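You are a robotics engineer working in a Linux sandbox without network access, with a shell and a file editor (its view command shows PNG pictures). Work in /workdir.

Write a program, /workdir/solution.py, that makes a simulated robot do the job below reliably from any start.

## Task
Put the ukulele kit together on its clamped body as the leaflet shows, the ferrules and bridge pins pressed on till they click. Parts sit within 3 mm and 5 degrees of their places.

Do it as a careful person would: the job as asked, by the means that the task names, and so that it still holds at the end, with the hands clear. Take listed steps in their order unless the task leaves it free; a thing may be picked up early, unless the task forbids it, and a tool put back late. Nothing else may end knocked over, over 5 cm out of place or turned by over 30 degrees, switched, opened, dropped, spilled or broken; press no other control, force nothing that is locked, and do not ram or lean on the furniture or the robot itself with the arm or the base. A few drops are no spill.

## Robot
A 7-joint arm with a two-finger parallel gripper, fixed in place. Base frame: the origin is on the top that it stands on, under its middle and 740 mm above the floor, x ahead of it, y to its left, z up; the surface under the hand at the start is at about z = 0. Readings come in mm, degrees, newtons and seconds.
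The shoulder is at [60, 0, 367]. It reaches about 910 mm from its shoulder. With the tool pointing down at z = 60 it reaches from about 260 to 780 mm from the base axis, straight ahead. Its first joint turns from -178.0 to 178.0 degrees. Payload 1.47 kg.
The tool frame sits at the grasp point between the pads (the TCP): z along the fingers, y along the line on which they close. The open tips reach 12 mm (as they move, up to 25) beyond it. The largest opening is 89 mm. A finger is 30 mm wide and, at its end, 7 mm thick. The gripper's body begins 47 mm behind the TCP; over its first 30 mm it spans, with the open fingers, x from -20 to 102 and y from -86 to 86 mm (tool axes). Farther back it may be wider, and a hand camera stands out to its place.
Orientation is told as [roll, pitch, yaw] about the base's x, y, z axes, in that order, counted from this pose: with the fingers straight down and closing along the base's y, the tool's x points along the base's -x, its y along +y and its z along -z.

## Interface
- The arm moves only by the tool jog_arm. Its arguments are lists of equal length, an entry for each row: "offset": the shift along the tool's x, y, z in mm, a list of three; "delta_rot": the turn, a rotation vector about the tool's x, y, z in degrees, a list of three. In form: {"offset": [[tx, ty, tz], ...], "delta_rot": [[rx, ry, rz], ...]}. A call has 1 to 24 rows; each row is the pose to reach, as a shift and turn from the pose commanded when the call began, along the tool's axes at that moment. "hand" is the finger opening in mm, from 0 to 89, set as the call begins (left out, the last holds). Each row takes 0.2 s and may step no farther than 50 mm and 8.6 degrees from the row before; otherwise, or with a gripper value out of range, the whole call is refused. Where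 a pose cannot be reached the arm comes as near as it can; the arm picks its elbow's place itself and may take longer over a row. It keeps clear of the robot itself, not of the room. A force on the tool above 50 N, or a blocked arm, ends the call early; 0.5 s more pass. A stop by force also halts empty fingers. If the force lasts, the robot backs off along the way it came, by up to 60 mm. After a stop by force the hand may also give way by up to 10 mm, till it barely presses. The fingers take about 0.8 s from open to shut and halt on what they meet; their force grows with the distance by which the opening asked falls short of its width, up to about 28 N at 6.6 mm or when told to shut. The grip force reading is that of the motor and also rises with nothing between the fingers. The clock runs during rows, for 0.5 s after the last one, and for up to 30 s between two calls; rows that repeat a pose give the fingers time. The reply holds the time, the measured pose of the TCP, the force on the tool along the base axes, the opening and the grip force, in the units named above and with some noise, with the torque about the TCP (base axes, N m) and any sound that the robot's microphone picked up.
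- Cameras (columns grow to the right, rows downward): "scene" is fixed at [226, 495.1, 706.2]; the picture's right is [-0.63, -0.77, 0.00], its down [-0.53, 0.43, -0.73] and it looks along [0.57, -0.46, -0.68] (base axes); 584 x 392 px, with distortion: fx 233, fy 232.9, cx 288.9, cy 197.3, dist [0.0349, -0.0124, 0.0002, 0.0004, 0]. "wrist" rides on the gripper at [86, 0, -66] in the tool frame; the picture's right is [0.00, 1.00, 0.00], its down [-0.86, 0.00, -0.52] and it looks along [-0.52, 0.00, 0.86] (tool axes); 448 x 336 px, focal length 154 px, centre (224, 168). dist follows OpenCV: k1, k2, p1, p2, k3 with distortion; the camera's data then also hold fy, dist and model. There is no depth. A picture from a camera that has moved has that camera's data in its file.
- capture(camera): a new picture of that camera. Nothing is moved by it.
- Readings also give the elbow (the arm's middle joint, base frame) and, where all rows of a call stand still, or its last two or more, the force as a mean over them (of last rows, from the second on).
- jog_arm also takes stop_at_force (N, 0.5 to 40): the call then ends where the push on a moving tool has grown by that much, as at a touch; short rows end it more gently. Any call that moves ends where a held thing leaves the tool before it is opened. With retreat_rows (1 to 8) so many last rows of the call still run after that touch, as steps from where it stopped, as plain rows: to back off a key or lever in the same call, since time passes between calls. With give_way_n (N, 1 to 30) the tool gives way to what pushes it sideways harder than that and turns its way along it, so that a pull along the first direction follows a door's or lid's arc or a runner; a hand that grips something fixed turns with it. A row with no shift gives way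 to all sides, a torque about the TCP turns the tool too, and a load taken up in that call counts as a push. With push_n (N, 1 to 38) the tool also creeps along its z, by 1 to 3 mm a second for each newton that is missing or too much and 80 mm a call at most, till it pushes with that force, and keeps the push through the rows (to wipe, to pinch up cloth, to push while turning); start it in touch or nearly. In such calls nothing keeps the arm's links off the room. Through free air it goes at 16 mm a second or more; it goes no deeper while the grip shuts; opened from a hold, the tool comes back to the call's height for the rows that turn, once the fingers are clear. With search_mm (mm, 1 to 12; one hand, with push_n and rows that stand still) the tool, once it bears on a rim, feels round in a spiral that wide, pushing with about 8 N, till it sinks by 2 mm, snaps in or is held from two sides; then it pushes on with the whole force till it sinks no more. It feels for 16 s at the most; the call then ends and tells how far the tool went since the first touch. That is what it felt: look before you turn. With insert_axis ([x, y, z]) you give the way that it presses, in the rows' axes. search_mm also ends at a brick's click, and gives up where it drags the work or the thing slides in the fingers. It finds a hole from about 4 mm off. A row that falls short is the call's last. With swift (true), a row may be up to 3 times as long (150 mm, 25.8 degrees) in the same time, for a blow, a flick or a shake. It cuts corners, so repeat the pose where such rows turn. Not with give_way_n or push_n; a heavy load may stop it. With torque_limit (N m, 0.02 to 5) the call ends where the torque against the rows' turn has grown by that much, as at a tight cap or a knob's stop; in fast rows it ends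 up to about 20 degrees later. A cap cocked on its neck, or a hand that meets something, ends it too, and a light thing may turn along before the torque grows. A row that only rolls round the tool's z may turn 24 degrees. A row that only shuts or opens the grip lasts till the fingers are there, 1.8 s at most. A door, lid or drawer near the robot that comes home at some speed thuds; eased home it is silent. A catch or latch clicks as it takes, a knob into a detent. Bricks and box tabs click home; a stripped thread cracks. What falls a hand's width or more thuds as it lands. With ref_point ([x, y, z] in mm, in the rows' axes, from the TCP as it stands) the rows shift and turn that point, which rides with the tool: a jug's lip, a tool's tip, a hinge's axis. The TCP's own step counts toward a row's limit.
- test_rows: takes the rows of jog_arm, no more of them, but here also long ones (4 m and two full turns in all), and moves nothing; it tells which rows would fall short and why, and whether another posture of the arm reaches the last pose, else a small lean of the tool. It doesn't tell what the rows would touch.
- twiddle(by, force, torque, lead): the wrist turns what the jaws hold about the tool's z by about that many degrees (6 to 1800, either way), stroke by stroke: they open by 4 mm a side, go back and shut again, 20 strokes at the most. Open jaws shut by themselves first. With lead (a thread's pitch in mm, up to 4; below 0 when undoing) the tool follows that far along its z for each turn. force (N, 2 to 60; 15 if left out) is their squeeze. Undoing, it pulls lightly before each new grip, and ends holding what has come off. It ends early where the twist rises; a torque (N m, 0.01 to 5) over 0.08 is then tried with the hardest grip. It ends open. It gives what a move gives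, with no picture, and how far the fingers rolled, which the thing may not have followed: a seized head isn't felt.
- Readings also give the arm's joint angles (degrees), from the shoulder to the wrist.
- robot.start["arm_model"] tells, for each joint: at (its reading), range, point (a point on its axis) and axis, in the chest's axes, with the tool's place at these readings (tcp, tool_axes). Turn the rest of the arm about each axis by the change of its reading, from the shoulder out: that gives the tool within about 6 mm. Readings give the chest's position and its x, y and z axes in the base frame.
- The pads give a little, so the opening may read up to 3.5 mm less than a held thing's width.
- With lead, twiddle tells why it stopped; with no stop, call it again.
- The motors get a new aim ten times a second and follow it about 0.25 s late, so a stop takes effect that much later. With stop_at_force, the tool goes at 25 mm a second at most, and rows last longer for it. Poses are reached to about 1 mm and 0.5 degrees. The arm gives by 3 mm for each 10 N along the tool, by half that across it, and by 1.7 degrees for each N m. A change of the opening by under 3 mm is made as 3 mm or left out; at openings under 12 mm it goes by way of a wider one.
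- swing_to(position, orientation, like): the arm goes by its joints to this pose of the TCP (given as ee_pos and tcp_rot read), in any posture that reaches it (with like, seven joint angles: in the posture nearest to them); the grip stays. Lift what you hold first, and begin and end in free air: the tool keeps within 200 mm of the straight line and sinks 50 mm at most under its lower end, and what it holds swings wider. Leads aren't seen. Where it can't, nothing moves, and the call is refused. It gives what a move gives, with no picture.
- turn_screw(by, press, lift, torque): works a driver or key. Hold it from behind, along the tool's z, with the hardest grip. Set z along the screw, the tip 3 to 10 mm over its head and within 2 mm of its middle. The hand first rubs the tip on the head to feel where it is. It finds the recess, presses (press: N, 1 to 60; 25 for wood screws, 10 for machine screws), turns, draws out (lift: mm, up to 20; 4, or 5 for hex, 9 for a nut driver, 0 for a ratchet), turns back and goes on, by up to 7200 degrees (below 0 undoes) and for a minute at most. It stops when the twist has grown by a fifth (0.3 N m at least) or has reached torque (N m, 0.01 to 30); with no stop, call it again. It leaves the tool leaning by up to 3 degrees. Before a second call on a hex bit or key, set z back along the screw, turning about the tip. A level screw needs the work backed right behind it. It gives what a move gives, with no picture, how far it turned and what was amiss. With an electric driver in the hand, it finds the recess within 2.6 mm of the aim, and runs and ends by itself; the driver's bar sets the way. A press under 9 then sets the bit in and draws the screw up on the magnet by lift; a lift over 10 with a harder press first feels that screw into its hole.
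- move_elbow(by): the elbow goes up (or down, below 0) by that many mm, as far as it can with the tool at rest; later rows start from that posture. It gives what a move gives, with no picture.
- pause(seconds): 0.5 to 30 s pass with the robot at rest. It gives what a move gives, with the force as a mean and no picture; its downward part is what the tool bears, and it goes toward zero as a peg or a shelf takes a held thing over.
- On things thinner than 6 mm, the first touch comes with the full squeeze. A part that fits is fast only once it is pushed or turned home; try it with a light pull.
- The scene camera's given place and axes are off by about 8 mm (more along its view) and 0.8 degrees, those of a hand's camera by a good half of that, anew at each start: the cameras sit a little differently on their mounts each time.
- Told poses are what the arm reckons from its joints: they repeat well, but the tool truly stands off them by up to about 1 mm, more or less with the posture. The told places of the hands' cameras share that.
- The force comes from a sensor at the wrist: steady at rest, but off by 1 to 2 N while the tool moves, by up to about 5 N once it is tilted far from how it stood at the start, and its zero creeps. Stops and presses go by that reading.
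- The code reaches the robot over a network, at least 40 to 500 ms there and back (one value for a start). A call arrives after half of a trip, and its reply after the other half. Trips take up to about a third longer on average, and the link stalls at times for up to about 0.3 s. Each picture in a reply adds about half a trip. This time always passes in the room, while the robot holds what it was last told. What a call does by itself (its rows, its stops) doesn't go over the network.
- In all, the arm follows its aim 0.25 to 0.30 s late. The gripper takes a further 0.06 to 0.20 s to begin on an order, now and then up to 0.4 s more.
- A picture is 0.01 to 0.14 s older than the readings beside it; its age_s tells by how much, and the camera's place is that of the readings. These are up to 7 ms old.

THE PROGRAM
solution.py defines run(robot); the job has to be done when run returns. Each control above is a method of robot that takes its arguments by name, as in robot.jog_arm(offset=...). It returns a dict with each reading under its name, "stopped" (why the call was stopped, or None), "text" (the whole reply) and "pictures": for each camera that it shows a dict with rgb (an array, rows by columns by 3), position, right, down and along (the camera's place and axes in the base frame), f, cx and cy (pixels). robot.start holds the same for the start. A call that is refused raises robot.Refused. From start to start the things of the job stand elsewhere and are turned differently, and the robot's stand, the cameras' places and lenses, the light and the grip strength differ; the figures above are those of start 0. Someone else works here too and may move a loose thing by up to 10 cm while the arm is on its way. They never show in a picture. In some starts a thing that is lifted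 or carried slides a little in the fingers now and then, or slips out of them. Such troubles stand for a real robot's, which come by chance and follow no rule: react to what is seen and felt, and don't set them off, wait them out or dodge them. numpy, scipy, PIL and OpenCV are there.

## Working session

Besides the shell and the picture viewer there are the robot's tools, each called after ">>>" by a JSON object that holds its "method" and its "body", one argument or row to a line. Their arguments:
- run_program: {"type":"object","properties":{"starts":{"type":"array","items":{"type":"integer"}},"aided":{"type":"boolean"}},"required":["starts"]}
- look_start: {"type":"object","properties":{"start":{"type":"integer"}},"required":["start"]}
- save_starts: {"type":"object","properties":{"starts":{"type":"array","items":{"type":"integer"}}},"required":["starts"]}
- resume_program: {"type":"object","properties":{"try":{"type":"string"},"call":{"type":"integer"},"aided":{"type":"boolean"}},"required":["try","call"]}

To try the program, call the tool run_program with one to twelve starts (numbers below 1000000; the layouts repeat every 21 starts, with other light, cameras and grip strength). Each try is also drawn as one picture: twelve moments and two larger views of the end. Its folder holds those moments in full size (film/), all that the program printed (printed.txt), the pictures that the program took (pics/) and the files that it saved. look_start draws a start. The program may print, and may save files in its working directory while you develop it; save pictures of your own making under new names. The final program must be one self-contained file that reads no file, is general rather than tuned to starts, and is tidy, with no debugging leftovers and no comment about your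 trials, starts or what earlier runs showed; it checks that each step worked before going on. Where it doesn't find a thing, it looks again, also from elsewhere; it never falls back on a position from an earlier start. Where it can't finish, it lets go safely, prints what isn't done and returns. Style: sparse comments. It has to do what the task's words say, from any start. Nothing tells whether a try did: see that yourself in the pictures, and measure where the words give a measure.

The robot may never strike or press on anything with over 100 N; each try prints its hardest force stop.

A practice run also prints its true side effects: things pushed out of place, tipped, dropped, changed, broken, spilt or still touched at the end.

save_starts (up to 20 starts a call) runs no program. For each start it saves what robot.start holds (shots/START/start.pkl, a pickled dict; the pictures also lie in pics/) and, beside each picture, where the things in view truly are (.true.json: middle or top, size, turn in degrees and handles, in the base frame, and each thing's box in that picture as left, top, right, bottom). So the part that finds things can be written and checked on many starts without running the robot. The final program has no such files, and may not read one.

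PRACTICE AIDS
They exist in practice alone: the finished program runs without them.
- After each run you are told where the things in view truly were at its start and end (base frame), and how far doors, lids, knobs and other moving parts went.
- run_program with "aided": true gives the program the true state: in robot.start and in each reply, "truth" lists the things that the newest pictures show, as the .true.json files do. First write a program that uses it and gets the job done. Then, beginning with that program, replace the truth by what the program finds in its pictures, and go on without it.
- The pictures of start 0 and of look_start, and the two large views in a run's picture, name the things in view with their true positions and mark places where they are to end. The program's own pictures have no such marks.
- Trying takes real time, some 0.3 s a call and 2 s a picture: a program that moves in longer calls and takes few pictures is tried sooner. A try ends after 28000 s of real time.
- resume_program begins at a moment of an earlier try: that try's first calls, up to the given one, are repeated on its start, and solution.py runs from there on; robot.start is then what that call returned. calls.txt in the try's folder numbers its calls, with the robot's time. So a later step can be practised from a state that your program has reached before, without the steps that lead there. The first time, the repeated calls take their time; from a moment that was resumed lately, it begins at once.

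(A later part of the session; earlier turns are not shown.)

```bash
cd /workdir && ls && cat build.sh && cat lg.sh && wc -l src/* && ls runs | tail -30
```

```text
__pycache__
ba.py
body18.pkl
build.sh
dev_survey.py
dev_tail.py
e1.py
ed.py
exp1.py
exp2.py
exp3.py
exp4.py
exp5.py
exp6.py
f1.py
f2.py
f3.py
jig0.pkl
kin.py
lg.sh
lib0.py
lib1.py
meas.py
mont.py
neck18.pkl
off.py
ol.py
pics
res.pkl
runs
sc.py
shots
solution.py
src
src_old1
src_old2
src_old3
src_old4
start0
t1.py
t10.py
t11.py
t2.py
t3.py
t4.py
t5.py
t6.py
t7.py
t8.py
t9.py
t_hand.py
t_lathe.py
v
vis.py
cd /workdir
FILES="src/p1_base.py src/p2_kit.py src/p2b_steps.py src/p3_vision.py src/p4_arm.py src/p5_job.py src/p6_job.py"
if [ "$1" = final ]; then cat $FILES | grep -v '#DEV' > solution.py
else cat $FILES dev_tail.py > solution.py; echo "ONLY = [${1}]" >> solution.py; echo "${2}" >> solution.py; fi
python3 -m py_compile solution.py && wc -l solution.py
# usage: lg.sh run_start [awk step regex]
sed 's/np.float64//g; s/array//g; s/  */ /g; s/\[ /[/g; s/-0\.00/0/g; s/0\.00/0/g' /workdir/runs/$1/log.txt | cut -c1-${W:-170} | awk -v r="${2:-.}" '/=====/{p=($0~r)} p'
   172 src/p1_base.py
   315 src/p2_kit.py
    28 src/p2b_steps.py
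   272 src/p3_vision.py
   363 src/p4_arm.py
   343 src/p5_job.py
   600 src/p6_job.py
  2093 total
029_start60
029_start61
029_start63
029_start67
029_start68
029_start69
029_start70
029_start71
029_start79
029_start95
029_start97
029_start98
030_start0
030_start11
030_start13
030_start16
030_start2
030_start3
031_start21
031_start22
031_start23
031_start24
031_start25
031_start26
031_start27
031_start32
031_start34
031_start35
031_start37
031_start38
```

```bash
cd /workdir && cat src/p5_job.py
```

```text
# ---------------------------------------------------------------- the bench

# Behind the jig stand the leaflet, leaning back, a mug and the wall.
BACKDROP = [box((-440, 178), (0, 200), (-20, 300), at(0, 175, -66) @ turn(X * -27)),
            box((370, 520), (280, 430), (-66, 34)), box((-1000, 1000), (430, 600), (-66, 1200))]
SURVEY_SPOTS = [(270, 40), (-120, -50), (-400, -30), (80, -170), (-280, -210), (-560, -90), (420, -120), (0, 130)]


class Bench:
    """Knows where things are, and looks for them."""

    def __init__(self, robot):
        self.robot = robot
        self.arm = Arm(robot)
        self.where = {}
        self.stock = {}
        self.trail = defaultdict(list)
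        self.hunches = defaultdict(list)
        self.blanks = []
        self.lifted = set()
        self.fixtures = KEEP_OUT
        self.load = []

    @property
    def body(self):
        return self.pose_of("body")

    def thing(self, name):
        """The part as it lies, and its pose."""
        if name in self.stock:
            part, slot = self.stock[name]
            return part, self.pose_of(HOLDER.name) @ slot
        return self.where[name]

    def pose_of(self, name):
        return self.thing(name)[1]

    def forget(self, name, place):
        self.where.pop(name, None)
        self.stock.pop(name, None)
        self.trail[name].append(place)

    def known(self, without=None):
        return [name for name in [*self.where, *(self.stock if HOLDER.name in self.where else ())] if name != without]

    def boxes_of(self, name):
        part, pose = self.thing(name)
        return moved(pose, part.boxes)

    def centre_of(self, name):
        part, pose = self.thing(name)
        return apply(pose, middle_of(part))

    def solids(self, without=None):
        return [b for name in self.known(without) for b in self.boxes_of(name)]

    def obstacles(self, without=None):
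        return self.solids(without) + self.fixtures

    def points(self):
        hand = hand_cloud(self.arm.width)
        return np.r_[hand, cloud(self.load)] if self.load else hand

    def travel(self, goal):
        self.arm.travel(goal, self.obstacles(), self.points())

    def lookalikes(self, name):
        return [b for other in self.known(name) if self.thing(other)[0].name in FALLEN for b in self.boxes_of(other)]

    def screened(self, views, name, margin=0.0):
        """The views, told what may hide the named thing."""
        halos = grown(self.lookalikes(name), margin) if margin else []
        for view in views:
            load = moved(view.tool, grown(self.load, 2)) if view.hand else []
            view.blockers = view.hand + load + self.solids(name) + halos + OWN_BOXES
        return views

    def visit(self, options, room=10.0):
        """Goes to the cheapest of the (cost, tool pose) options that is clear and within reach."""
        here, boxes, points = self.arm.here(), self.obstacles(), self.points()
        ranked = sorted(((cost + strain(pose) + abs(polar(pose)[3] - here[3]) / 200, k)
                         for k, (cost, pose) in enumerate(options)))
        clear = (options[k][1] for cost, k in ranked if cost < np.inf and clearance(boxes, points, options[k][1]) > room)
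        poses = []
        for pose in itertools.islice(clear, 12):
            poses.append(pose)
            if self.try_travel(pose):
                return True
        if poses:
            self.arm.unwind()
        return any(self.try_travel(pose) for pose in poses)

    def try_travel(self, goal):
        try:
            if self.arm.can_follow(self.arm.route(goal, self.obstacles(), self.points())):
                self.travel(goal)
                return True
        except Unreachable:
            note("  unreachable", polar(goal).round())  #DEV
        return False

    def overlook(self, target, distance, earlier=(), pitch=12):
        """A picture of the target from about that far, and from another side than the earlier ones."""
        options, mount = [], self.arm.mount
        screens = OWN_BOXES + (moved(self.body, BODY.boxes) if "body" in self.where else [])
        around = target + 6 * Z + np.pad(disc(distance / 8, 6), ((0, 0), (0, 1)))
        for yaw, lean in itertools.product(range(0, 360, 20), (25, 12, 0, -15, -30)):
            tool = at(yaw=yaw) @ turn(Y * lean) @ DOWN
            tool[:3, 3] = target - apply(tool @ mount, distance * unit(np.array([0, -0.25, 1])))
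            eye = apply(tool, mount[:3, 3])
            alike = sum(np.exp(-np.sum((eye - view.pose[:3, 3]) ** 2) / (0.6 * distance) ** 2) for view in earlier)
            options.append((abs(lean - pitch) / 15 + 6 * hidden_by(screens, eye, around).mean() + 4 * alike, tool))
        return [self.arm.look()] if self.visit(options, min(25, distance / 12)) else []

    def look_round(self, target, distance, count):
        views = []
        for _ in range(count):
            views += self.overlook(target, distance, views)
        return views

    def find_body(self):
        views = [View(self.robot.start["pictures"]["scene"])]
        for spot in ((330, 0), (300, -350), (300, 350), None):
            for _, pose in candidates(BODY, views, at(350, 0, BODY.lies_at), (500, 850), cell=3, count=3, margin=12):
                fit = refine(BODY.edges, views, pose, (10, 10, 5, 0.5, 0.5, 5))
                if fit.share > 0.7 and fit.count > 100:
                    self.note_body(at(*fit.pose[:2, 3], BODY.lies_at, yaw_of(fit.pose)))
                    return
            if spot:
                views = (self.overlook(np.array([*spot, 0.0]), 480)
                         or [View(self.robot.capture(camera="scene")["pictures"]["scene"])])
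        raise Trouble("the ukulele's body was not found")

    def note_body(self, pose):
        self.where["body"] = BODY, pose
        self.fixtures = KEEP_OUT + moved(pose, JIG + BACKDROP)

    def calibrate(self):
        """Measures how the hand camera sits on its mount, from views of the body all round."""
        middle = polar(self.body @ at(40, 0, 125) @ DOWN)
        middle[1] = np.clip(middle[1], 250, 620)
        rolls = [(50, 0), (115, 25), (180, 0), (180, -25), (245, 25), (310, 0)]
        views = []
        for roll, pitch in rolls[::1 if self.arm.here()[3] < 180 else -1]:
            options = [(k, at(z=rise) @ unpolar([*middle[:3], roll + aside, 0, pitch * share]))
                       for k, (share, rise, aside) in enumerate(itertools.product((1, 0.5), (0, 40), (0, -20, 20)))]
            if self.visit(options, 15):
                views.append(self.arm.look())
        if len(views) < 3:
            raise Trouble("the body could not be seen from enough sides")
        rough = self.body
        for view in self.screened(views, "body"):
            _, guess = candidates(BODY, [view], self.body, (200, 140), count=1)[0]
            fit = refine(BODY.edges, [view], guess, (8, 8, 5, 0.5, 0.5, 3), WIDE)
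            if fit.share > 0.7:
                rough = at(*fit.pose[:2, 3], BODY.lies_at, yaw_of(fit.pose))
                break
        fit = refine(BODY.edges, views, rough, (8, 8, 0.6, 0.15, 0.15, 3), (12, 10) + WIDE, calibrate=True)
        if fit.share < 0.7:
            raise Trouble("the hand camera could not be calibrated")
        self.note_body(levelled(fit.pose))
        self.arm.correction = fit.correction
        note("calibrated", fit.share, delta(np.eye(4), fit.correction), fit.pose[:3, 3], yaw_of(fit.pose))  #DEV

    def fit_large(self, part, views, guess, reaches):
        """(lie, fit) of a large part. Once it has been lifted, it may lie face down."""
        lies = [part] + ([FACE_DOWN[part.name]] if part.name in self.lifted & FACE_DOWN.keys() else [])
        fits = [(lie, measure(lie, views, guess, reaches, middle_of(part))) for lie in lies]
        return max(fits, key=lambda option: option[1].count * (option[1].share - 0.5))

    def spot(self, part, views, centre, half, heights):
        """Looks for a large part in that region of the views. Notes where it is, or a hunch if in doubt."""
        middle, best = middle_of(part), (0, None)
        for height in heights:
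            frame = at(*centre[:2], height, yaw_of(self.body))
            look = part._replace(tone="carving") if part is ROSETTE and height > BODY.lies_at else part
            for score, pose in candidates(look, self.screened(views, part.name), frame, half):
                seeing = [v for v in views if v.sees(apply(pose, part.edges["point"])).mean() > 0.4]
                seeing = sorted(seeing, key=lambda v: -np.linalg.norm(v.pose[:3, 3] - pose[:3, 3]))
                if score < 0.25 or not seeing:
                    continue
                for flip, slide in itertools.product((0, 180), (0, -4, 4) if part is FRETBOARD else (0,)):
                    guess = pose @ at(*middle, flip) @ at(*(slide * X - middle))
                    _, fit = self.fit_large(part, seeing if len(heights) > 1 else seeing[-1:], guess, (5, 4) + FINE)
                    if fit.share > 0.6 and score + fit.share > best[0]:
                        spin = carving_angle(seeing[-1], fit.pose) if part is ROSETTE else 0
                        best = score + fit.share, fit.pose @ at(yaw=spin)
            if best[0] > 1.55:
                break
        note("spot", part.name, best[0] and (round(best[0], 2), best[1][:3, 3], round(yaw_of(best[1])), round(tilt_of(best[1]))))  #DEV
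        if best[0] > 1.3:
            self.where[part.name] = part, best[1]
        elif best[0]:
            self.hunches[part.name].append(best)
        return best[0] > 1.3

    def follow_hunch(self, part):
        """Takes a closer look at the latest hunch, unless it has had one."""
        places = [apply(pose, middle_of(part)) for _, pose in self.hunches[part.name]]
        fresh = len(distinct(places, 60)) > len(distinct(places[:-1], 60))
        return fresh and self.look_near(part, places[-1], part.lies_at)

    def survey(self, parts):
        """Looks over the table, from more places while something is missing."""
        views, centre = [], apply(self.body, (-80, 0, 0))
        for count, (x, y) in enumerate(SURVEY_SPOTS):
            views += self.overlook(apply(self.body, (x, y, -65)), 360)
            if count >= 2:
                parts = [part for part in parts if not self.spot(part, views, centre, (640, 400), [part.lies_at])
                         and not self.follow_hunch(part)]
                if not parts:
                    return True
        return False

    def look_near(self, part, centre, height):
        """Looks for a large part round the centre: at that height first, and then on anything."""
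        distance = 230 + length_of(part) / 5
        heights = [height] + [level + depth_of(part) for level in (0, 13, 65.7)]
        views = self.overlook(centre, distance)
        if views and self.spot(part, views, centre, (140, 140), [height]) and tilt_of(self.pose_of(part.name)) < 1:
            return True
        for further in (0, 90):
            views += self.overlook(centre, distance + further, views)
            keep("large" + part.name, views, centre=centre)  #DEV
            if views and self.spot(part, views, centre, (140 + further,) * 2, heights):
                return True
        return False

    def find_large(self, part):
        self.search_for(part)
        if part.name in self.lifted:
            views = self.look_round(self.centre_of(part.name), 120 + length_of(part) / 4, 2)
            if views:
                lie, fit = self.fit_large(part, self.screened(views, part.name), self.pose_of(part.name), (4,) + FINE)
                note("face", lie is part, fit.share, fit.count, fit.pose[:3, 3], tilt_of(fit.pose)); keep("face" + part.name, views, pose=fit.pose)  #DEV
                if fit.share > 0.6:
                    self.where[part.name] = lie, fit.pose

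    def search_for(self, part):
        """Looks for a large part where it was last, and then all over."""
        name, height = part.name, part.lies_at
        self.hunches[name] = []
        if name in self.where:
            self.trail[name].append(self.centre_of(name))
            height = self.pose_of(name)[2, 3]
        if self.trail[name] and self.look_near(part, self.trail[name][-1], height):
            return
        if self.survey([part]) and self.look_near(part, self.centre_of(name), part.lies_at):
            return
        hunches = [(merit - 0.15 * self.blanks_at(apply(pose, middle_of(part)), 40), pose)
                   for merit, pose in self.hunches[name]]
        merit, pose = max(hunches, key=lambda hunch: hunch[0], default=(0, None))
        if merit < 0.9:
            raise Missing(f"the {name} was not found")
        self.where[name] = part, pose

    def blanks_at(self, place, within):
        return sum(np.linalg.norm(place - blank) < within for blank in self.blanks)

    def sightings(self, name, part, views, centre, half):
        """Free places where something small of the part's tone lies, the clearest and nearest first."""
        boxes, found, levels = self.obstacles(name), [], [0]
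        for top in sorted(b.pose[2, 3] + b.half[2] for b in boxes if min(b.half[:2]) > 14):
            if levels[-1] + 2.5 < top < 78:
                levels.append(top)
        self.screened(views, name, 2)
        for level, height in itertools.product(levels, (4, 14) if part is PIN else (4,)):
            score = specks(part.tone, views, at(*centre[:2], level + height), (half, half)) - (height > 4) * 0.05
            rows, columns = np.nonzero((score > 0.1) & (score == cv2.dilate(score, np.ones((7, 7)))))
            places = np.c_[centre[0] - half + 2 * columns, centre[1] - half + 2 * rows, level + 4 + 0 * rows]
            borne = box_distance(boxes, places - 5 * Z) < 1 if level else True
            possible = borne & (box_distance(boxes + grown(self.lookalikes(name), 1.5), places) > 1.2)
            merit = score[rows, columns] - np.linalg.norm(places[:, :2] - centre[:2], axis=1) / 2000
            found += zip(merit[possible], places[possible])
        return distinct([place for _, place in sorted(found, key=lambda f: -f[0])], 6)

    def ways_to_lie(self, part, views, place):
        """Yields (lie, rough pose) for each way that the small part can lie at the place."""
        for slot in IN_HOLDER[part.name] if HOLDER.name in self.where else ():
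            pose = self.pose_of(HOLDER.name) @ slot
            if np.hypot(*(pose[:2, 3] - place[:2])) < 6 + length_of(part) / 2:
                yield part, pose
        for lie in [part] + [lies[part.name] for lies in (FALLEN, UPSIDE_DOWN) if part.name in lies]:
            middle, frame = lie.boxes[0].pose[:3, 3] * (1, 1, 0), at(*place[:2], place[2] - 4 + depth_of(lie))
            if length_of(part) > 30:
                lower = at(z=-depth_of(lie) / 2)
                start = inv(lower) @ candidates(lie, views, lower @ frame, (40, 40), 1, 1, 5)[0][1]
                yield from ((lie, start @ at(*middle, yaw) @ at(*-middle)) for yaw in (0, -6, 6))
            else:
                yield from ((lie, frame @ at(yaw=yaw) @ at(*-middle)) for yaw in range(0, lie.symmetry, 20))

    def make_out(self, name, part, views, place):
        """Fits the small part at the place: (merit, (lie, pose)) of the best way for it to lie."""
        best, others = (0, None), self.lookalikes(name)
        for _ in range(2):
            start = place
            for lie, guess in self.ways_to_lie(part, views, start):
                middle = lie.boxes[0].pose[:3, 3]
                fit = refine(lie.edges, views, guess, LEVEL, (4,) + FINE, middle * (1, 1, 0))
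                centre = apply(fit.pose, middle)
                contrasts = np.array([view.contrast(lie.edges, fit.pose, lie.tone) for view in views])
                if (contrasts > 0.18).sum() > 1 and box_distance(others, centre[None])[0] > 2:
                    merit = (fit.share + fit.close + np.nanmean(contrasts)) / 3 - 0.04 * self.blanks_at(centre, 12)
                    if DEV.get("verbose"): note("      ", lie is part, lie is UPSIDE_DOWN.get(part.name), round(yaw_of(fit.pose)), round(merit, 2), round(fit.share, 2), round(fit.close, 2), contrasts)  #DEV
                    if merit > best[0]:
                        best, place = (merit, (lie, levelled(fit.pose))), np.r_[centre[:2], place[2]]
            if not 0.4 < best[0] < 0.72 or np.linalg.norm(place - start) < 1.5:
                break
        note("make out", place, best[0], best[1] and (best[1][0] is part, best[1][0] is UPSIDE_DOWN.get(part.name), best[1][1][:3, 3], round(yaw_of(best[1][1]))), truth_near(place)); keep("small" + part.name, views, place=start, truth=truth_near(place))  #DEV
        return best

    def places_for(self, name, part):
        """Yields lists of places where the stray part may be: along its trail first, and then all over."""
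        trail = distinct([place * (1, 1, 0) for place in self.trail[name][::-1]], 120)[:2]
        spots = sorted((apply(self.body, (x, y, -65)) for x, y in SURVEY_SPOTS), key=lambda s: np.linalg.norm(s - trail[0]))
        if self.trail[name][-1][2] < 21:
            yield [trail[0] + 4 * Z]
        for centre, distance in [*itertools.product(trail, (220, 300)), *itertools.product(spots, (300,))]:
            if DEV.get("short") and not any(centre is t for t in trail): break  #DEV
            views = self.look_round(centre, distance, 2)
            places = self.sightings(name, part, views, centre, 0.8 * distance) if views else []
            note("sightings", centre, np.array(places[:5]).round().tolist()); keep("wide" + name, views, centre=centre, boxes=[tuple(b) for b in self.obstacles(name)])  #DEV
            yield places[:5]

    def find_small(self, name, part):
        if name in self.where:
            self.forget(name, self.centre_of(name))
        tried, best = [], (0.53, None)
        for count, places in enumerate(self.places_for(name, part)):
            for place in places:
                if best[0] < 0.68 and all(np.linalg.norm(place - other) > 14 for other in tried):
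                    tried.append(place)
                    views = self.look_round(place, 140, 3)
                    for near in self.sightings(name, part, views, place, 24)[:3] if views else ():
                        if best[0] < 0.68:
                            best = max(best, self.make_out(name, part, views, near), key=lambda option: option[0])
            if best[0] > 0.68 - 0.05 * count and best[1]:
                break
        if best[1] is None:
            raise Missing(f"the {name} was not found")
        self.where[name] = best[1]
```

```bash
cd /workdir && cat src/p6_job.py | head -330
```

```text
# ---------------------------------------------------------------- the job

LEANS = range(-44, 53, 4)
TRIAL_SHIFTS = [(0, 0), (-1.1, 0), (1.1, 0), (0, 1.1), (0, -1.1), (0, 0), (-2.2, 0), (2.2, 0), (-1.3, 1.5), (1.3, -1.5)]
NECK_SHIFTS = [(-0.5, 0), (-1, 0.6), (-1, -0.6), (-1.8, 0)]
ATTEMPTS, LIFT = 6, 20
Choice = namedtuple("Choice", "cost grip tool spin way")


def sideways(tool, x, y, z=0.0):
    """The tool pose shifted level along its own x and y, and up."""
    along_y = unit(tool[:3, 1] * (1, 1, 0))
    return at(*(x * np.cross(Z, along_y) + y * along_y + z * Z)) @ tool


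def opening_for(grip):
    return min(89.0, max(grip.width + 10, 14))


def tools_for(grips):
    """(cost, grip, tool pose in the part's frame) for each way to apply the grips. A shallow bite slips off."""
    options = []
    for grip in grips:
        for lean in grip.leans[:1] if grip.leans else LEANS:
            tool, overhang = tool_for(grip, lean)
            if overhang <= (0.6 * grip.depth if grip.depth > 0 else 2.5):
                shallow = np.clip(overhang + 3.8 - grip.depth, 0, overhang) * (grip.depth > 0)
                options.append((grip.cost + abs(lean) / 6 + 2 * shallow, grip, tool))
    return options


class Job(Bench):
    def __init__(self, robot):
        super().__init__(robot)
        self.done = set()
        self.held = self.pinch = None
        self.missed, self.barred = [], []

    def seat(self, step):
        return self.pose_of(step.base) @ step.seat

    # ------------------------------------------------------------ taking a part

    def choose(self, name, grips, seat=None, planned=()):
        """The way to take the part that best suits where it lies and, if given, its seat."""
        (part, pose), options = self.thing(name), []
        for cost, grip, tool in tools_for(grips):
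            placing = 0 if seat is None else strain(seat @ tool)
            for spin in range(0, 360, part.symmetry):
                pick = pose @ at(yaw=spin) @ tool
                total = cost + placing + strain(pick) + 0.5 * (spin == part.symmetry == 180)
                if total < np.inf and all(gap(pick, other)[0] > 12 or gap(pick, other)[1] > 6 for other in self.barred):
                    roll = abs(polar(pick)[3] - (180 if seat is None else polar(seat @ tool)[3]))
                    again = sum(gap(pick, other)[0] < 15 and abs(pick[:3, 1] @ other[:3, 1]) > 0.8 for other in self.missed)
                    total += min(strain(sideways(pick, -60, 0, 30)), 2) / 4 + roll / 400 + 2 * again
                    options.append((total, grip, tool, spin))
        boxes, best = self.obstacles(name) + list(planned), Choice(np.inf, None, None, 0, Z)
        for total, grip, tool, spin in sorted(options, key=lambda option: option[0]):
            if total >= best.cost:
                break
            hand, pick = hand_cloud(opening_for(grip)), pose @ at(yaw=spin) @ tool
            slanted = name not in self.stock and pick[2, 2] > -0.87
            for way in [Z] + [pick[:3, 2] / pick[2, 2]] * int(slanted):
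                ends = [at(*3 * way) @ pick, at(*LIFT * way) @ pick] + ([] if seat is None else [at(z=3) @ seat @ tool])
                if all(clearance(boxes, hand, end) > 1.2 for end in ends):
                    room = min(clearance(boxes, hand[hand[:, 2] < -25], end) for end in ends)
                    cost = total + 12 * ramp(room, 12, 3)
                    if room > 3 and cost < best.cost and self.arm.can_reach([pick, ends[1]], opening_for(grip)):
                        best = Choice(cost, grip, tool, spin, way)
        if best.grip: note("choose", round(best[0], 2), tuple(best.grip), best.spin, polar(pose @ at(yaw=best.spin) @ best.tool).round(), seat is None or polar(seat @ best.tool).round(), "" if best.way is Z else "slant")  #DEV
        return best

    def peek(self, hover, x, y):
        """A picture from beside the hover pose."""
        shifts = itertools.product((1, 0.6, 0.3), (8, 40, 80), (1, -1) if y else (1,))
        options = [(k / 2, sideways(hover, x * share, y * side, rise)) for k, (share, rise, side) in enumerate(shifts)]
        return [self.arm.look()] if self.visit(options, 6) else []

    def sight(self, name, grip, tool, way):
        """Hovers over the part and measures it from close by."""
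        anchor, views = HOLDER.name if name in self.stock else name, []
        for _ in range(3):
            part, pose = self.thing(name)
            hover, pinch = at(*(grip.depth + 14) * way) @ pose @ tool, apply(pose, (grip.x, grip.y, 0))
            if not views:
                eye = apply(hover, self.arm.mount[:3, 3]) - pinch
                views = self.peek(hover, -np.hypot(*eye[:2]) * (0.4 if length_of(part) > 150 else 0.9), 0)
            try:
                self.travel(hover)
            except Unreachable:
                self.barred.append(pose @ tool)
                raise
            views.append(self.arm.look())
            model, before = self.where[anchor]
            fit = measure(model, self.screened(views, anchor), before, (4,) + FINE, apply(inv(before), pinch))
            note("source", fit.share, views[-1].contrast(model.edges, fit.pose, model.tone), fit.count, delta(before, fit.pose), fit.pose[:3, 3]); keep(name + "_src", views, source=fit.pose, item=pose)  #DEV
            stray = model.name in FALLEN
            if (fit.share < 0.4 or views[-1].contrast(model.edges, fit.pose, model.tone) < 0.1 if stray else
                    fit.share < 0.6 or support(model.edges, views[-1:], fit.pose) < 0.5):
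                self.blanks.append(pinch)
                raise Moved(f"the {anchor} is not where it was")
            spin = wrap(yaw_of(before) - yaw_of(fit.pose)) if model.symmetry < 30 else 0
            if model is ROSETTE:
                spin = carving_angle(views[0], fit.pose)
            self.where[anchor] = model, fit.pose @ at(yaw=spin)
            if gap(self.pose_of(name), pose)[0] < 4:
                break
        pose = self.pose_of(name)
        if name in self.stock:
            spread = (0.5, 0.5, 0.1, 0.1, 0.1, 0.01 if part.symmetry < 180 else 0.5)
            fit = refine(part.edges, self.screened(views, name), pose, spread)
            note("item", fit.share, fit.count, support(part.edges, views[-1:], fit.pose), delta(pose, fit.pose))  #DEV
            if fit.share < 0.5 or support(part.edges, views[-1:], fit.pose) < 0.4:
                self.forget(name, pose[:3, 3])
                raise Trouble(f"the {name} is not in the holder")
            pose = levelled(fit.pose)
        return pose

    def pick(self, name, choice):
        """Takes the part and lifts it."""
        arm, (_, grip, tool, spin, way) = self.arm, choice
        if grip is None:
            raise Unreachable(f"the {name} cannot be reached")
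        known = self.stock if name in self.stock else self.where
        part, place = known[name]
        known[name] = part, place @ at(yaw=spin)
        arm.fingers(opening_for(grip))
        pose = self.sight(name, grip, tool, way)
        arm.settle(at(*(grip.depth + 5) * way) @ pose @ tool, within=0.5, hop=6)
        arm.nudge(pose @ tool, 2, stop_at_force=7)
        if arm.pose[2, 3] > (pose @ tool)[2, 3] + 0.35 and not arm.reading["stopped"]:
            arm.nudge(pose @ tool, 0.5, stop_at_force=5)
        note("at", delta(pose @ tool, arm.pose), arm.force)  #DEV
        if gap(arm.pose, pose @ tool)[0] > 2.2:
            (self.missed if arm.reading["stopped"] else self.barred).append(pose @ tool)
            raise Moved(f"the fingers could not get down to the {name}")
        if part is FALLEN.get(part.name) and depth_of(part) - grip.depth < 1 and arm.touch(4, 2):
            note("floor", self.tip_level() + depth_of(part) - pose[2, 3], arm.force)  #DEV
            pose = at(*pose[:2, 3], self.tip_level() + depth_of(part), yaw_of(pose))
        arm.fingers(0)
        note("closed", arm.width, arm.reading["gripper_force"], arm.force)  #DEV
        if abs(arm.width - grip.width) > 2.5:
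            self.missed.append(pose @ tool)
            self.blanks.append(apply(pose, (grip.x, grip.y, 0)))
            raise Moved(f"the fingers did not get hold of the {name}")
        held = inv(arm.pose) @ pose
        held[1, 3] -= apply(held, (grip.x, grip.y, 0))[1]
        self.forget(name, pose[:3, 3])
        self.lifted.add(name)
        self.pinch = apply(held, (grip.x, grip.y, -grip.depth / 2))
        self.hold(part, held)
        arm.grasp = arm.width
        arm.shift(LIFT * way, 3)

    def hold(self, part, held):
        self.held, self.load = held, moved(held, part.boxes)

    def release(self):
        self.arm.grasp, self.held, self.load = None, None, []
        self.arm.fingers(min(89, max(self.arm.width + 8, 14)))
        self.arm.shift((0, 0, 18), 5)

    def put_down(self, name, part, lean=None):
        """Sets the held part on a free piece of the table. With a lean it is let go tilted, and tips over."""
        arm, boxes, points, options = self.arm, self.obstacles(), self.points(), []
        spots = apply(self.body, [(x, y, -60) for x in range(-480, 401, 30) for y in range(-180, 151, 30)])
        dx, dy, _ = (spots - SHOULDER).T
        costs = (120 / np.clip(box_distance(boxes, spots), 1, 120) + np.abs(np.hypot(dx, dy) - 480) / 120
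                 + 2 * ramp(np.abs(np.degrees(np.arctan2(dy, dx))), 50, 80)
                 + np.linalg.norm(spots - arm.pose[:3, 3], axis=1) / 600
                 + sum(np.linalg.norm(spots - before, axis=1) < 70 for before in self.trail[name]) / 2)
        attitude = inv(self.held) if lean is None else turn(Y * lean) @ DOWN @ at(*-self.pinch)
        regrips = [self.held @ tool_for(grip, *(grip.leans or [0])[:1])[0] for grip in part.grips[:2] if lean is None]
        for k, yaw in itertools.product(np.argsort(costs)[:30], ALL_ROUND):
            tool = at(*spots[k], yaw) @ attitude
            tool[2, 3] += 14 - apply(tool, points)[:, 2].min()
            if box_distance(boxes, apply(tool, [-170 * Z, -247 * Z])).min() > 90:
                options.append((costs[k] + sum(min(strain(tool @ regrip), 3) for regrip in regrips), tool))
        if not self.visit(options, 10):
            raise Trouble(f"there is no room to set the {name} down")
        arm.shift((0, 0, -6), 3, stop_at_force=4)
        arm.touch(18)
        arm.shift((0, 0, 0.5))
        pose = arm.pose @ self.held
        note("put down", polar(arm.pose).round(), pose[:3, 3])  #DEV
        self.trail[name].append(apply(pose, middle_of(part)))
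        self.release()

    def stand_on_rim(self, name, part):
        """Stands the held part at the soundboard's edge, where the leaning fingers have room below it."""
        arm = self.arm
        self.hold(part, self.held @ side_lie(part))
        below = depth_of(part) + apply(inv(self.held), (-15, 0, tip_depth(arm.width)))[2]
        inset = below / np.tan(np.radians(tilt_of(self.held @ DOWN))) - np.max(part.outline, 0)[0] - 1.5
        places = self.body @ np.array(body_rims()) @ at(-inset, 0, depth_of(part))
        hovers = [self.above(place, 22) for place in places]
        others, points = self.obstacles("body"), self.points()
        if not self.visit([(strain(at(z=-22) @ hover), hover) for hover in hovers
                           if clearance(others, points, at(z=-22) @ hover) > 5], 3):
            raise Trouble(f"there is no room to stand the {name} up")
        arm.settle(at(z=-18) @ arm.aim, self.held[:3, 3], 0.4)
        keep("fold1" + part.name, [arm.look()], held=self.held)  #DEV
        arm.touch(9, 2)
        pose = levelled(arm.pose @ self.held)
        note("stand", inset, polar(arm.pose).round(), pose[2, 3] - places[0][2, 3], arm.force)  #DEV
        self.release()
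        self.where[name] = part, at(*pose[:2, 3], places[0][2, 3], yaw_of(pose))

    def swing_path(self, lean):
        """The tool's poses, in the frame of the soundboard's edge, that turn the held pin upright."""
        stages = [(angle, lean) for angle in np.arange(lean, 90.1, 7.5)]
        stages += [(90, less) for less in np.arange(lean - 7.5, -0.1, -7.5)]
        grasp = inv(self.held @ at(*PIN_PIVOT))
        path = [at(yaw=180) @ at(*-apply(turn(Y * angle), PIN_CONTACT) - 6 * Z) @ turn(Y * lean) @ grasp
                for angle, lean in stages]
        return path + [at(-1) @ path[-1]]

    def swing_upright(self):
        """Bears the held pin against the side of the clamped body, so that it turns between the pads."""
        arm, pivot = self.arm, self.held @ at(*PIN_PIVOT)
        others, points = self.obstacles("body"), self.points()
        for lean in (45, 37.5, 30):
            path = self.swing_path(lean)
            hover = at(2.5, 0, 14) @ path[0]
            rims = [(max(strain(rim @ pose) for pose in path[::3]), rim) for rim in self.body @ np.array(body_rims())]
            if self.visit([(cost, rim @ hover) for cost, rim in rims if cost < np.inf
                           and all(clearance(others, points, rim @ pose) > 5 for pose in path[::3])], 3):
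                break
        else:
            raise Trouble("there is no room to turn the pin upright")
        rim = arm.aim @ inv(hover)
        arm.settle(rim @ hover, hop=5)
        arm.nudge(rim @ at(2.5) @ path[0], 2)
        note("fold", lean, polar(arm.pose).round(), arm.reading["joint angles"], arm.force, rim[:3, 0])  #DEV
        arm.force_along([rim @ pose for pose in path])
        self.hold(PIN, pivot @ turn(Y * 90) @ at(*-PIN_PIVOT) @ side_lie(PIN))
        self.pinch = pivot[:3, 3]
        arm.line(rim @ at(5) @ path[-1], 2)
        arm.shift((0, 0, 22), 4)
        arm.shift(-9 * rim[:3, 0])

    def stands_in_hand(self, step):
        """Whether the swung pin has come upright. If so, reckons its yaw so that the hand has room at its seat."""
        before = self.held
        if self.in_hand(step.part, self.arm.look(), np.arange(-90, 26, 5)) < 0.55 or gap(before, self.held)[1] > 28:
            return False
        boxes, hand, options = self.obstacles(), hand_cloud(self.arm.width + 8), []
        for yaw in range(0, 360, 15):
            tool = at(z=3) @ self.seat(step) @ inv(self.held @ at(yaw=yaw))
            options.append((strain(tool) + 3 * ramp(clearance(boxes, hand, tool), 2.5, 0), yaw))
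        self.hold(step.part, self.held @ at(yaw=min(options)[1]))
        return True

    def find(self, step):
        self.arm.fingers(89)
        if step.name in self.stock:
            self.find_large(HOLDER)
        elif step.part.name in FALLEN:
            self.find_small(step.name, step.part)
        else:
            self.find_large(step.part)

    def fetch(self, step, search):
        """Gets the part into the hand, held as its seat needs it."""
        name, part = step.name, step.part
        search = search or name not in self.stock or HOLDER.name not in self.where
        for count in range(7):
            if search:
                self.find(step)
            lie, search = self.thing(name)[0], True
            choice = self.choose(name, lie.grips, self.seat(step) if lie is part else None)
            if choice.cost > (1e3 if count else 8):
                spare = self.choose(name, any_grips(lie))
                if spare.cost + 4 < choice.cost:
                    self.pick(name, spare)
                    self.put_down(name, lie)
                    continue
            self.pick(name, choice)
            if lie is part:
                return
            if part is NUT or part is SADDLE:
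                self.stand_on_rim(name, part)
                search = False
            elif choice.grip.leans:
                self.put_down(name, lie, choice.grip.leans[1])
            else:
                self.swing_upright()
                if self.stands_in_hand(step):
                    return
                self.put_down(name, part)
        raise Trouble(f"the {name} could not be taken the right way up")

    # ------------------------------------------------------------ putting it in

    def sight_frame(self):
        """A frame at the pinch, with z along the camera's line of sight and y along the pads' travel."""
        sight = self.pinch - self.arm.mount[:3, 3]
        return at(*self.pinch) @ turn(Y * np.degrees(np.arctan2(sight[0], sight[2])))

    def in_hand(self, part, view, swings=()):
        """Measures how the part has slid along the pads. A small one shows that only across the line of sight."""
        frame, length, swung = self.sight_frame(), length_of(part), len(swings) > 0
        group, start, view.blockers = placed(inv(frame) @ self.held, part.edges), view.tool @ frame, view.hand
        spread = ((0.8, 0.3, 0.02, 0.3, 4 if swung else 0.7, 0.3) if length < 60 else
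                  (0.5, 0.5, 0.5, 0.6, 0.7, 0.6) if length < 150 else (0.6, 0.5, 0.6, 0.7, 1.5, 0.7))
        fit = refine(group, [view], start, spread)
        if fit.share < 0.8 or swung:
            slides = itertools.product(np.arange(-5, 5.1, 1 if length < 150 else 1.25),
                                       (0,) if length < 60 else np.arange(-5, 5.1, 2.5),
                                       swings if swung else np.arange(-10, 10.1, 2 if length > 150 else 5) if length > 60 else (0,))
            guesses = [(np.linalg.norm([x, z, swing / 4]), start @ at(x, 0, z) @ turn(Y * swing)) for x, z, swing in slides]
            guesses.sort(key=lambda g: g[0] / 100 - support(group, [view], g[1], 1.1))
            for _, guess in guesses[:3]:
                other = refine(group, [view], guess, spread)
                if other.share > max(fit.share + (0.2 if length < 30 and not swung else 0.08), 0.6):
                    fit = other
        note("in hand", fit.share, fit.count, delta(start, fit.pose)); keep(part.name + "_hand", [view], before=self.held, pinch=self.pinch)  #DEV
        if fit.share > max(0.45, min(support(group, [view], start) + 0.2, 0.8) * (part is PIN and not swung)):
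            self.hold(part, frame @ inv(start) @ fit.pose @ inv(frame) @ self.held)
            if part is ROSETTE:
                self.hold(part, self.held @ at(yaw=carving_angle(view, view.tool @ self.held)))
        return fit.share

    def above(self, seat, height):
        return at(z=height) @ seat @ inv(self.held)

    def proud(self, seat):
        return (self.arm.pose @ self.held)[2, 3] - seat[2, 3]
```

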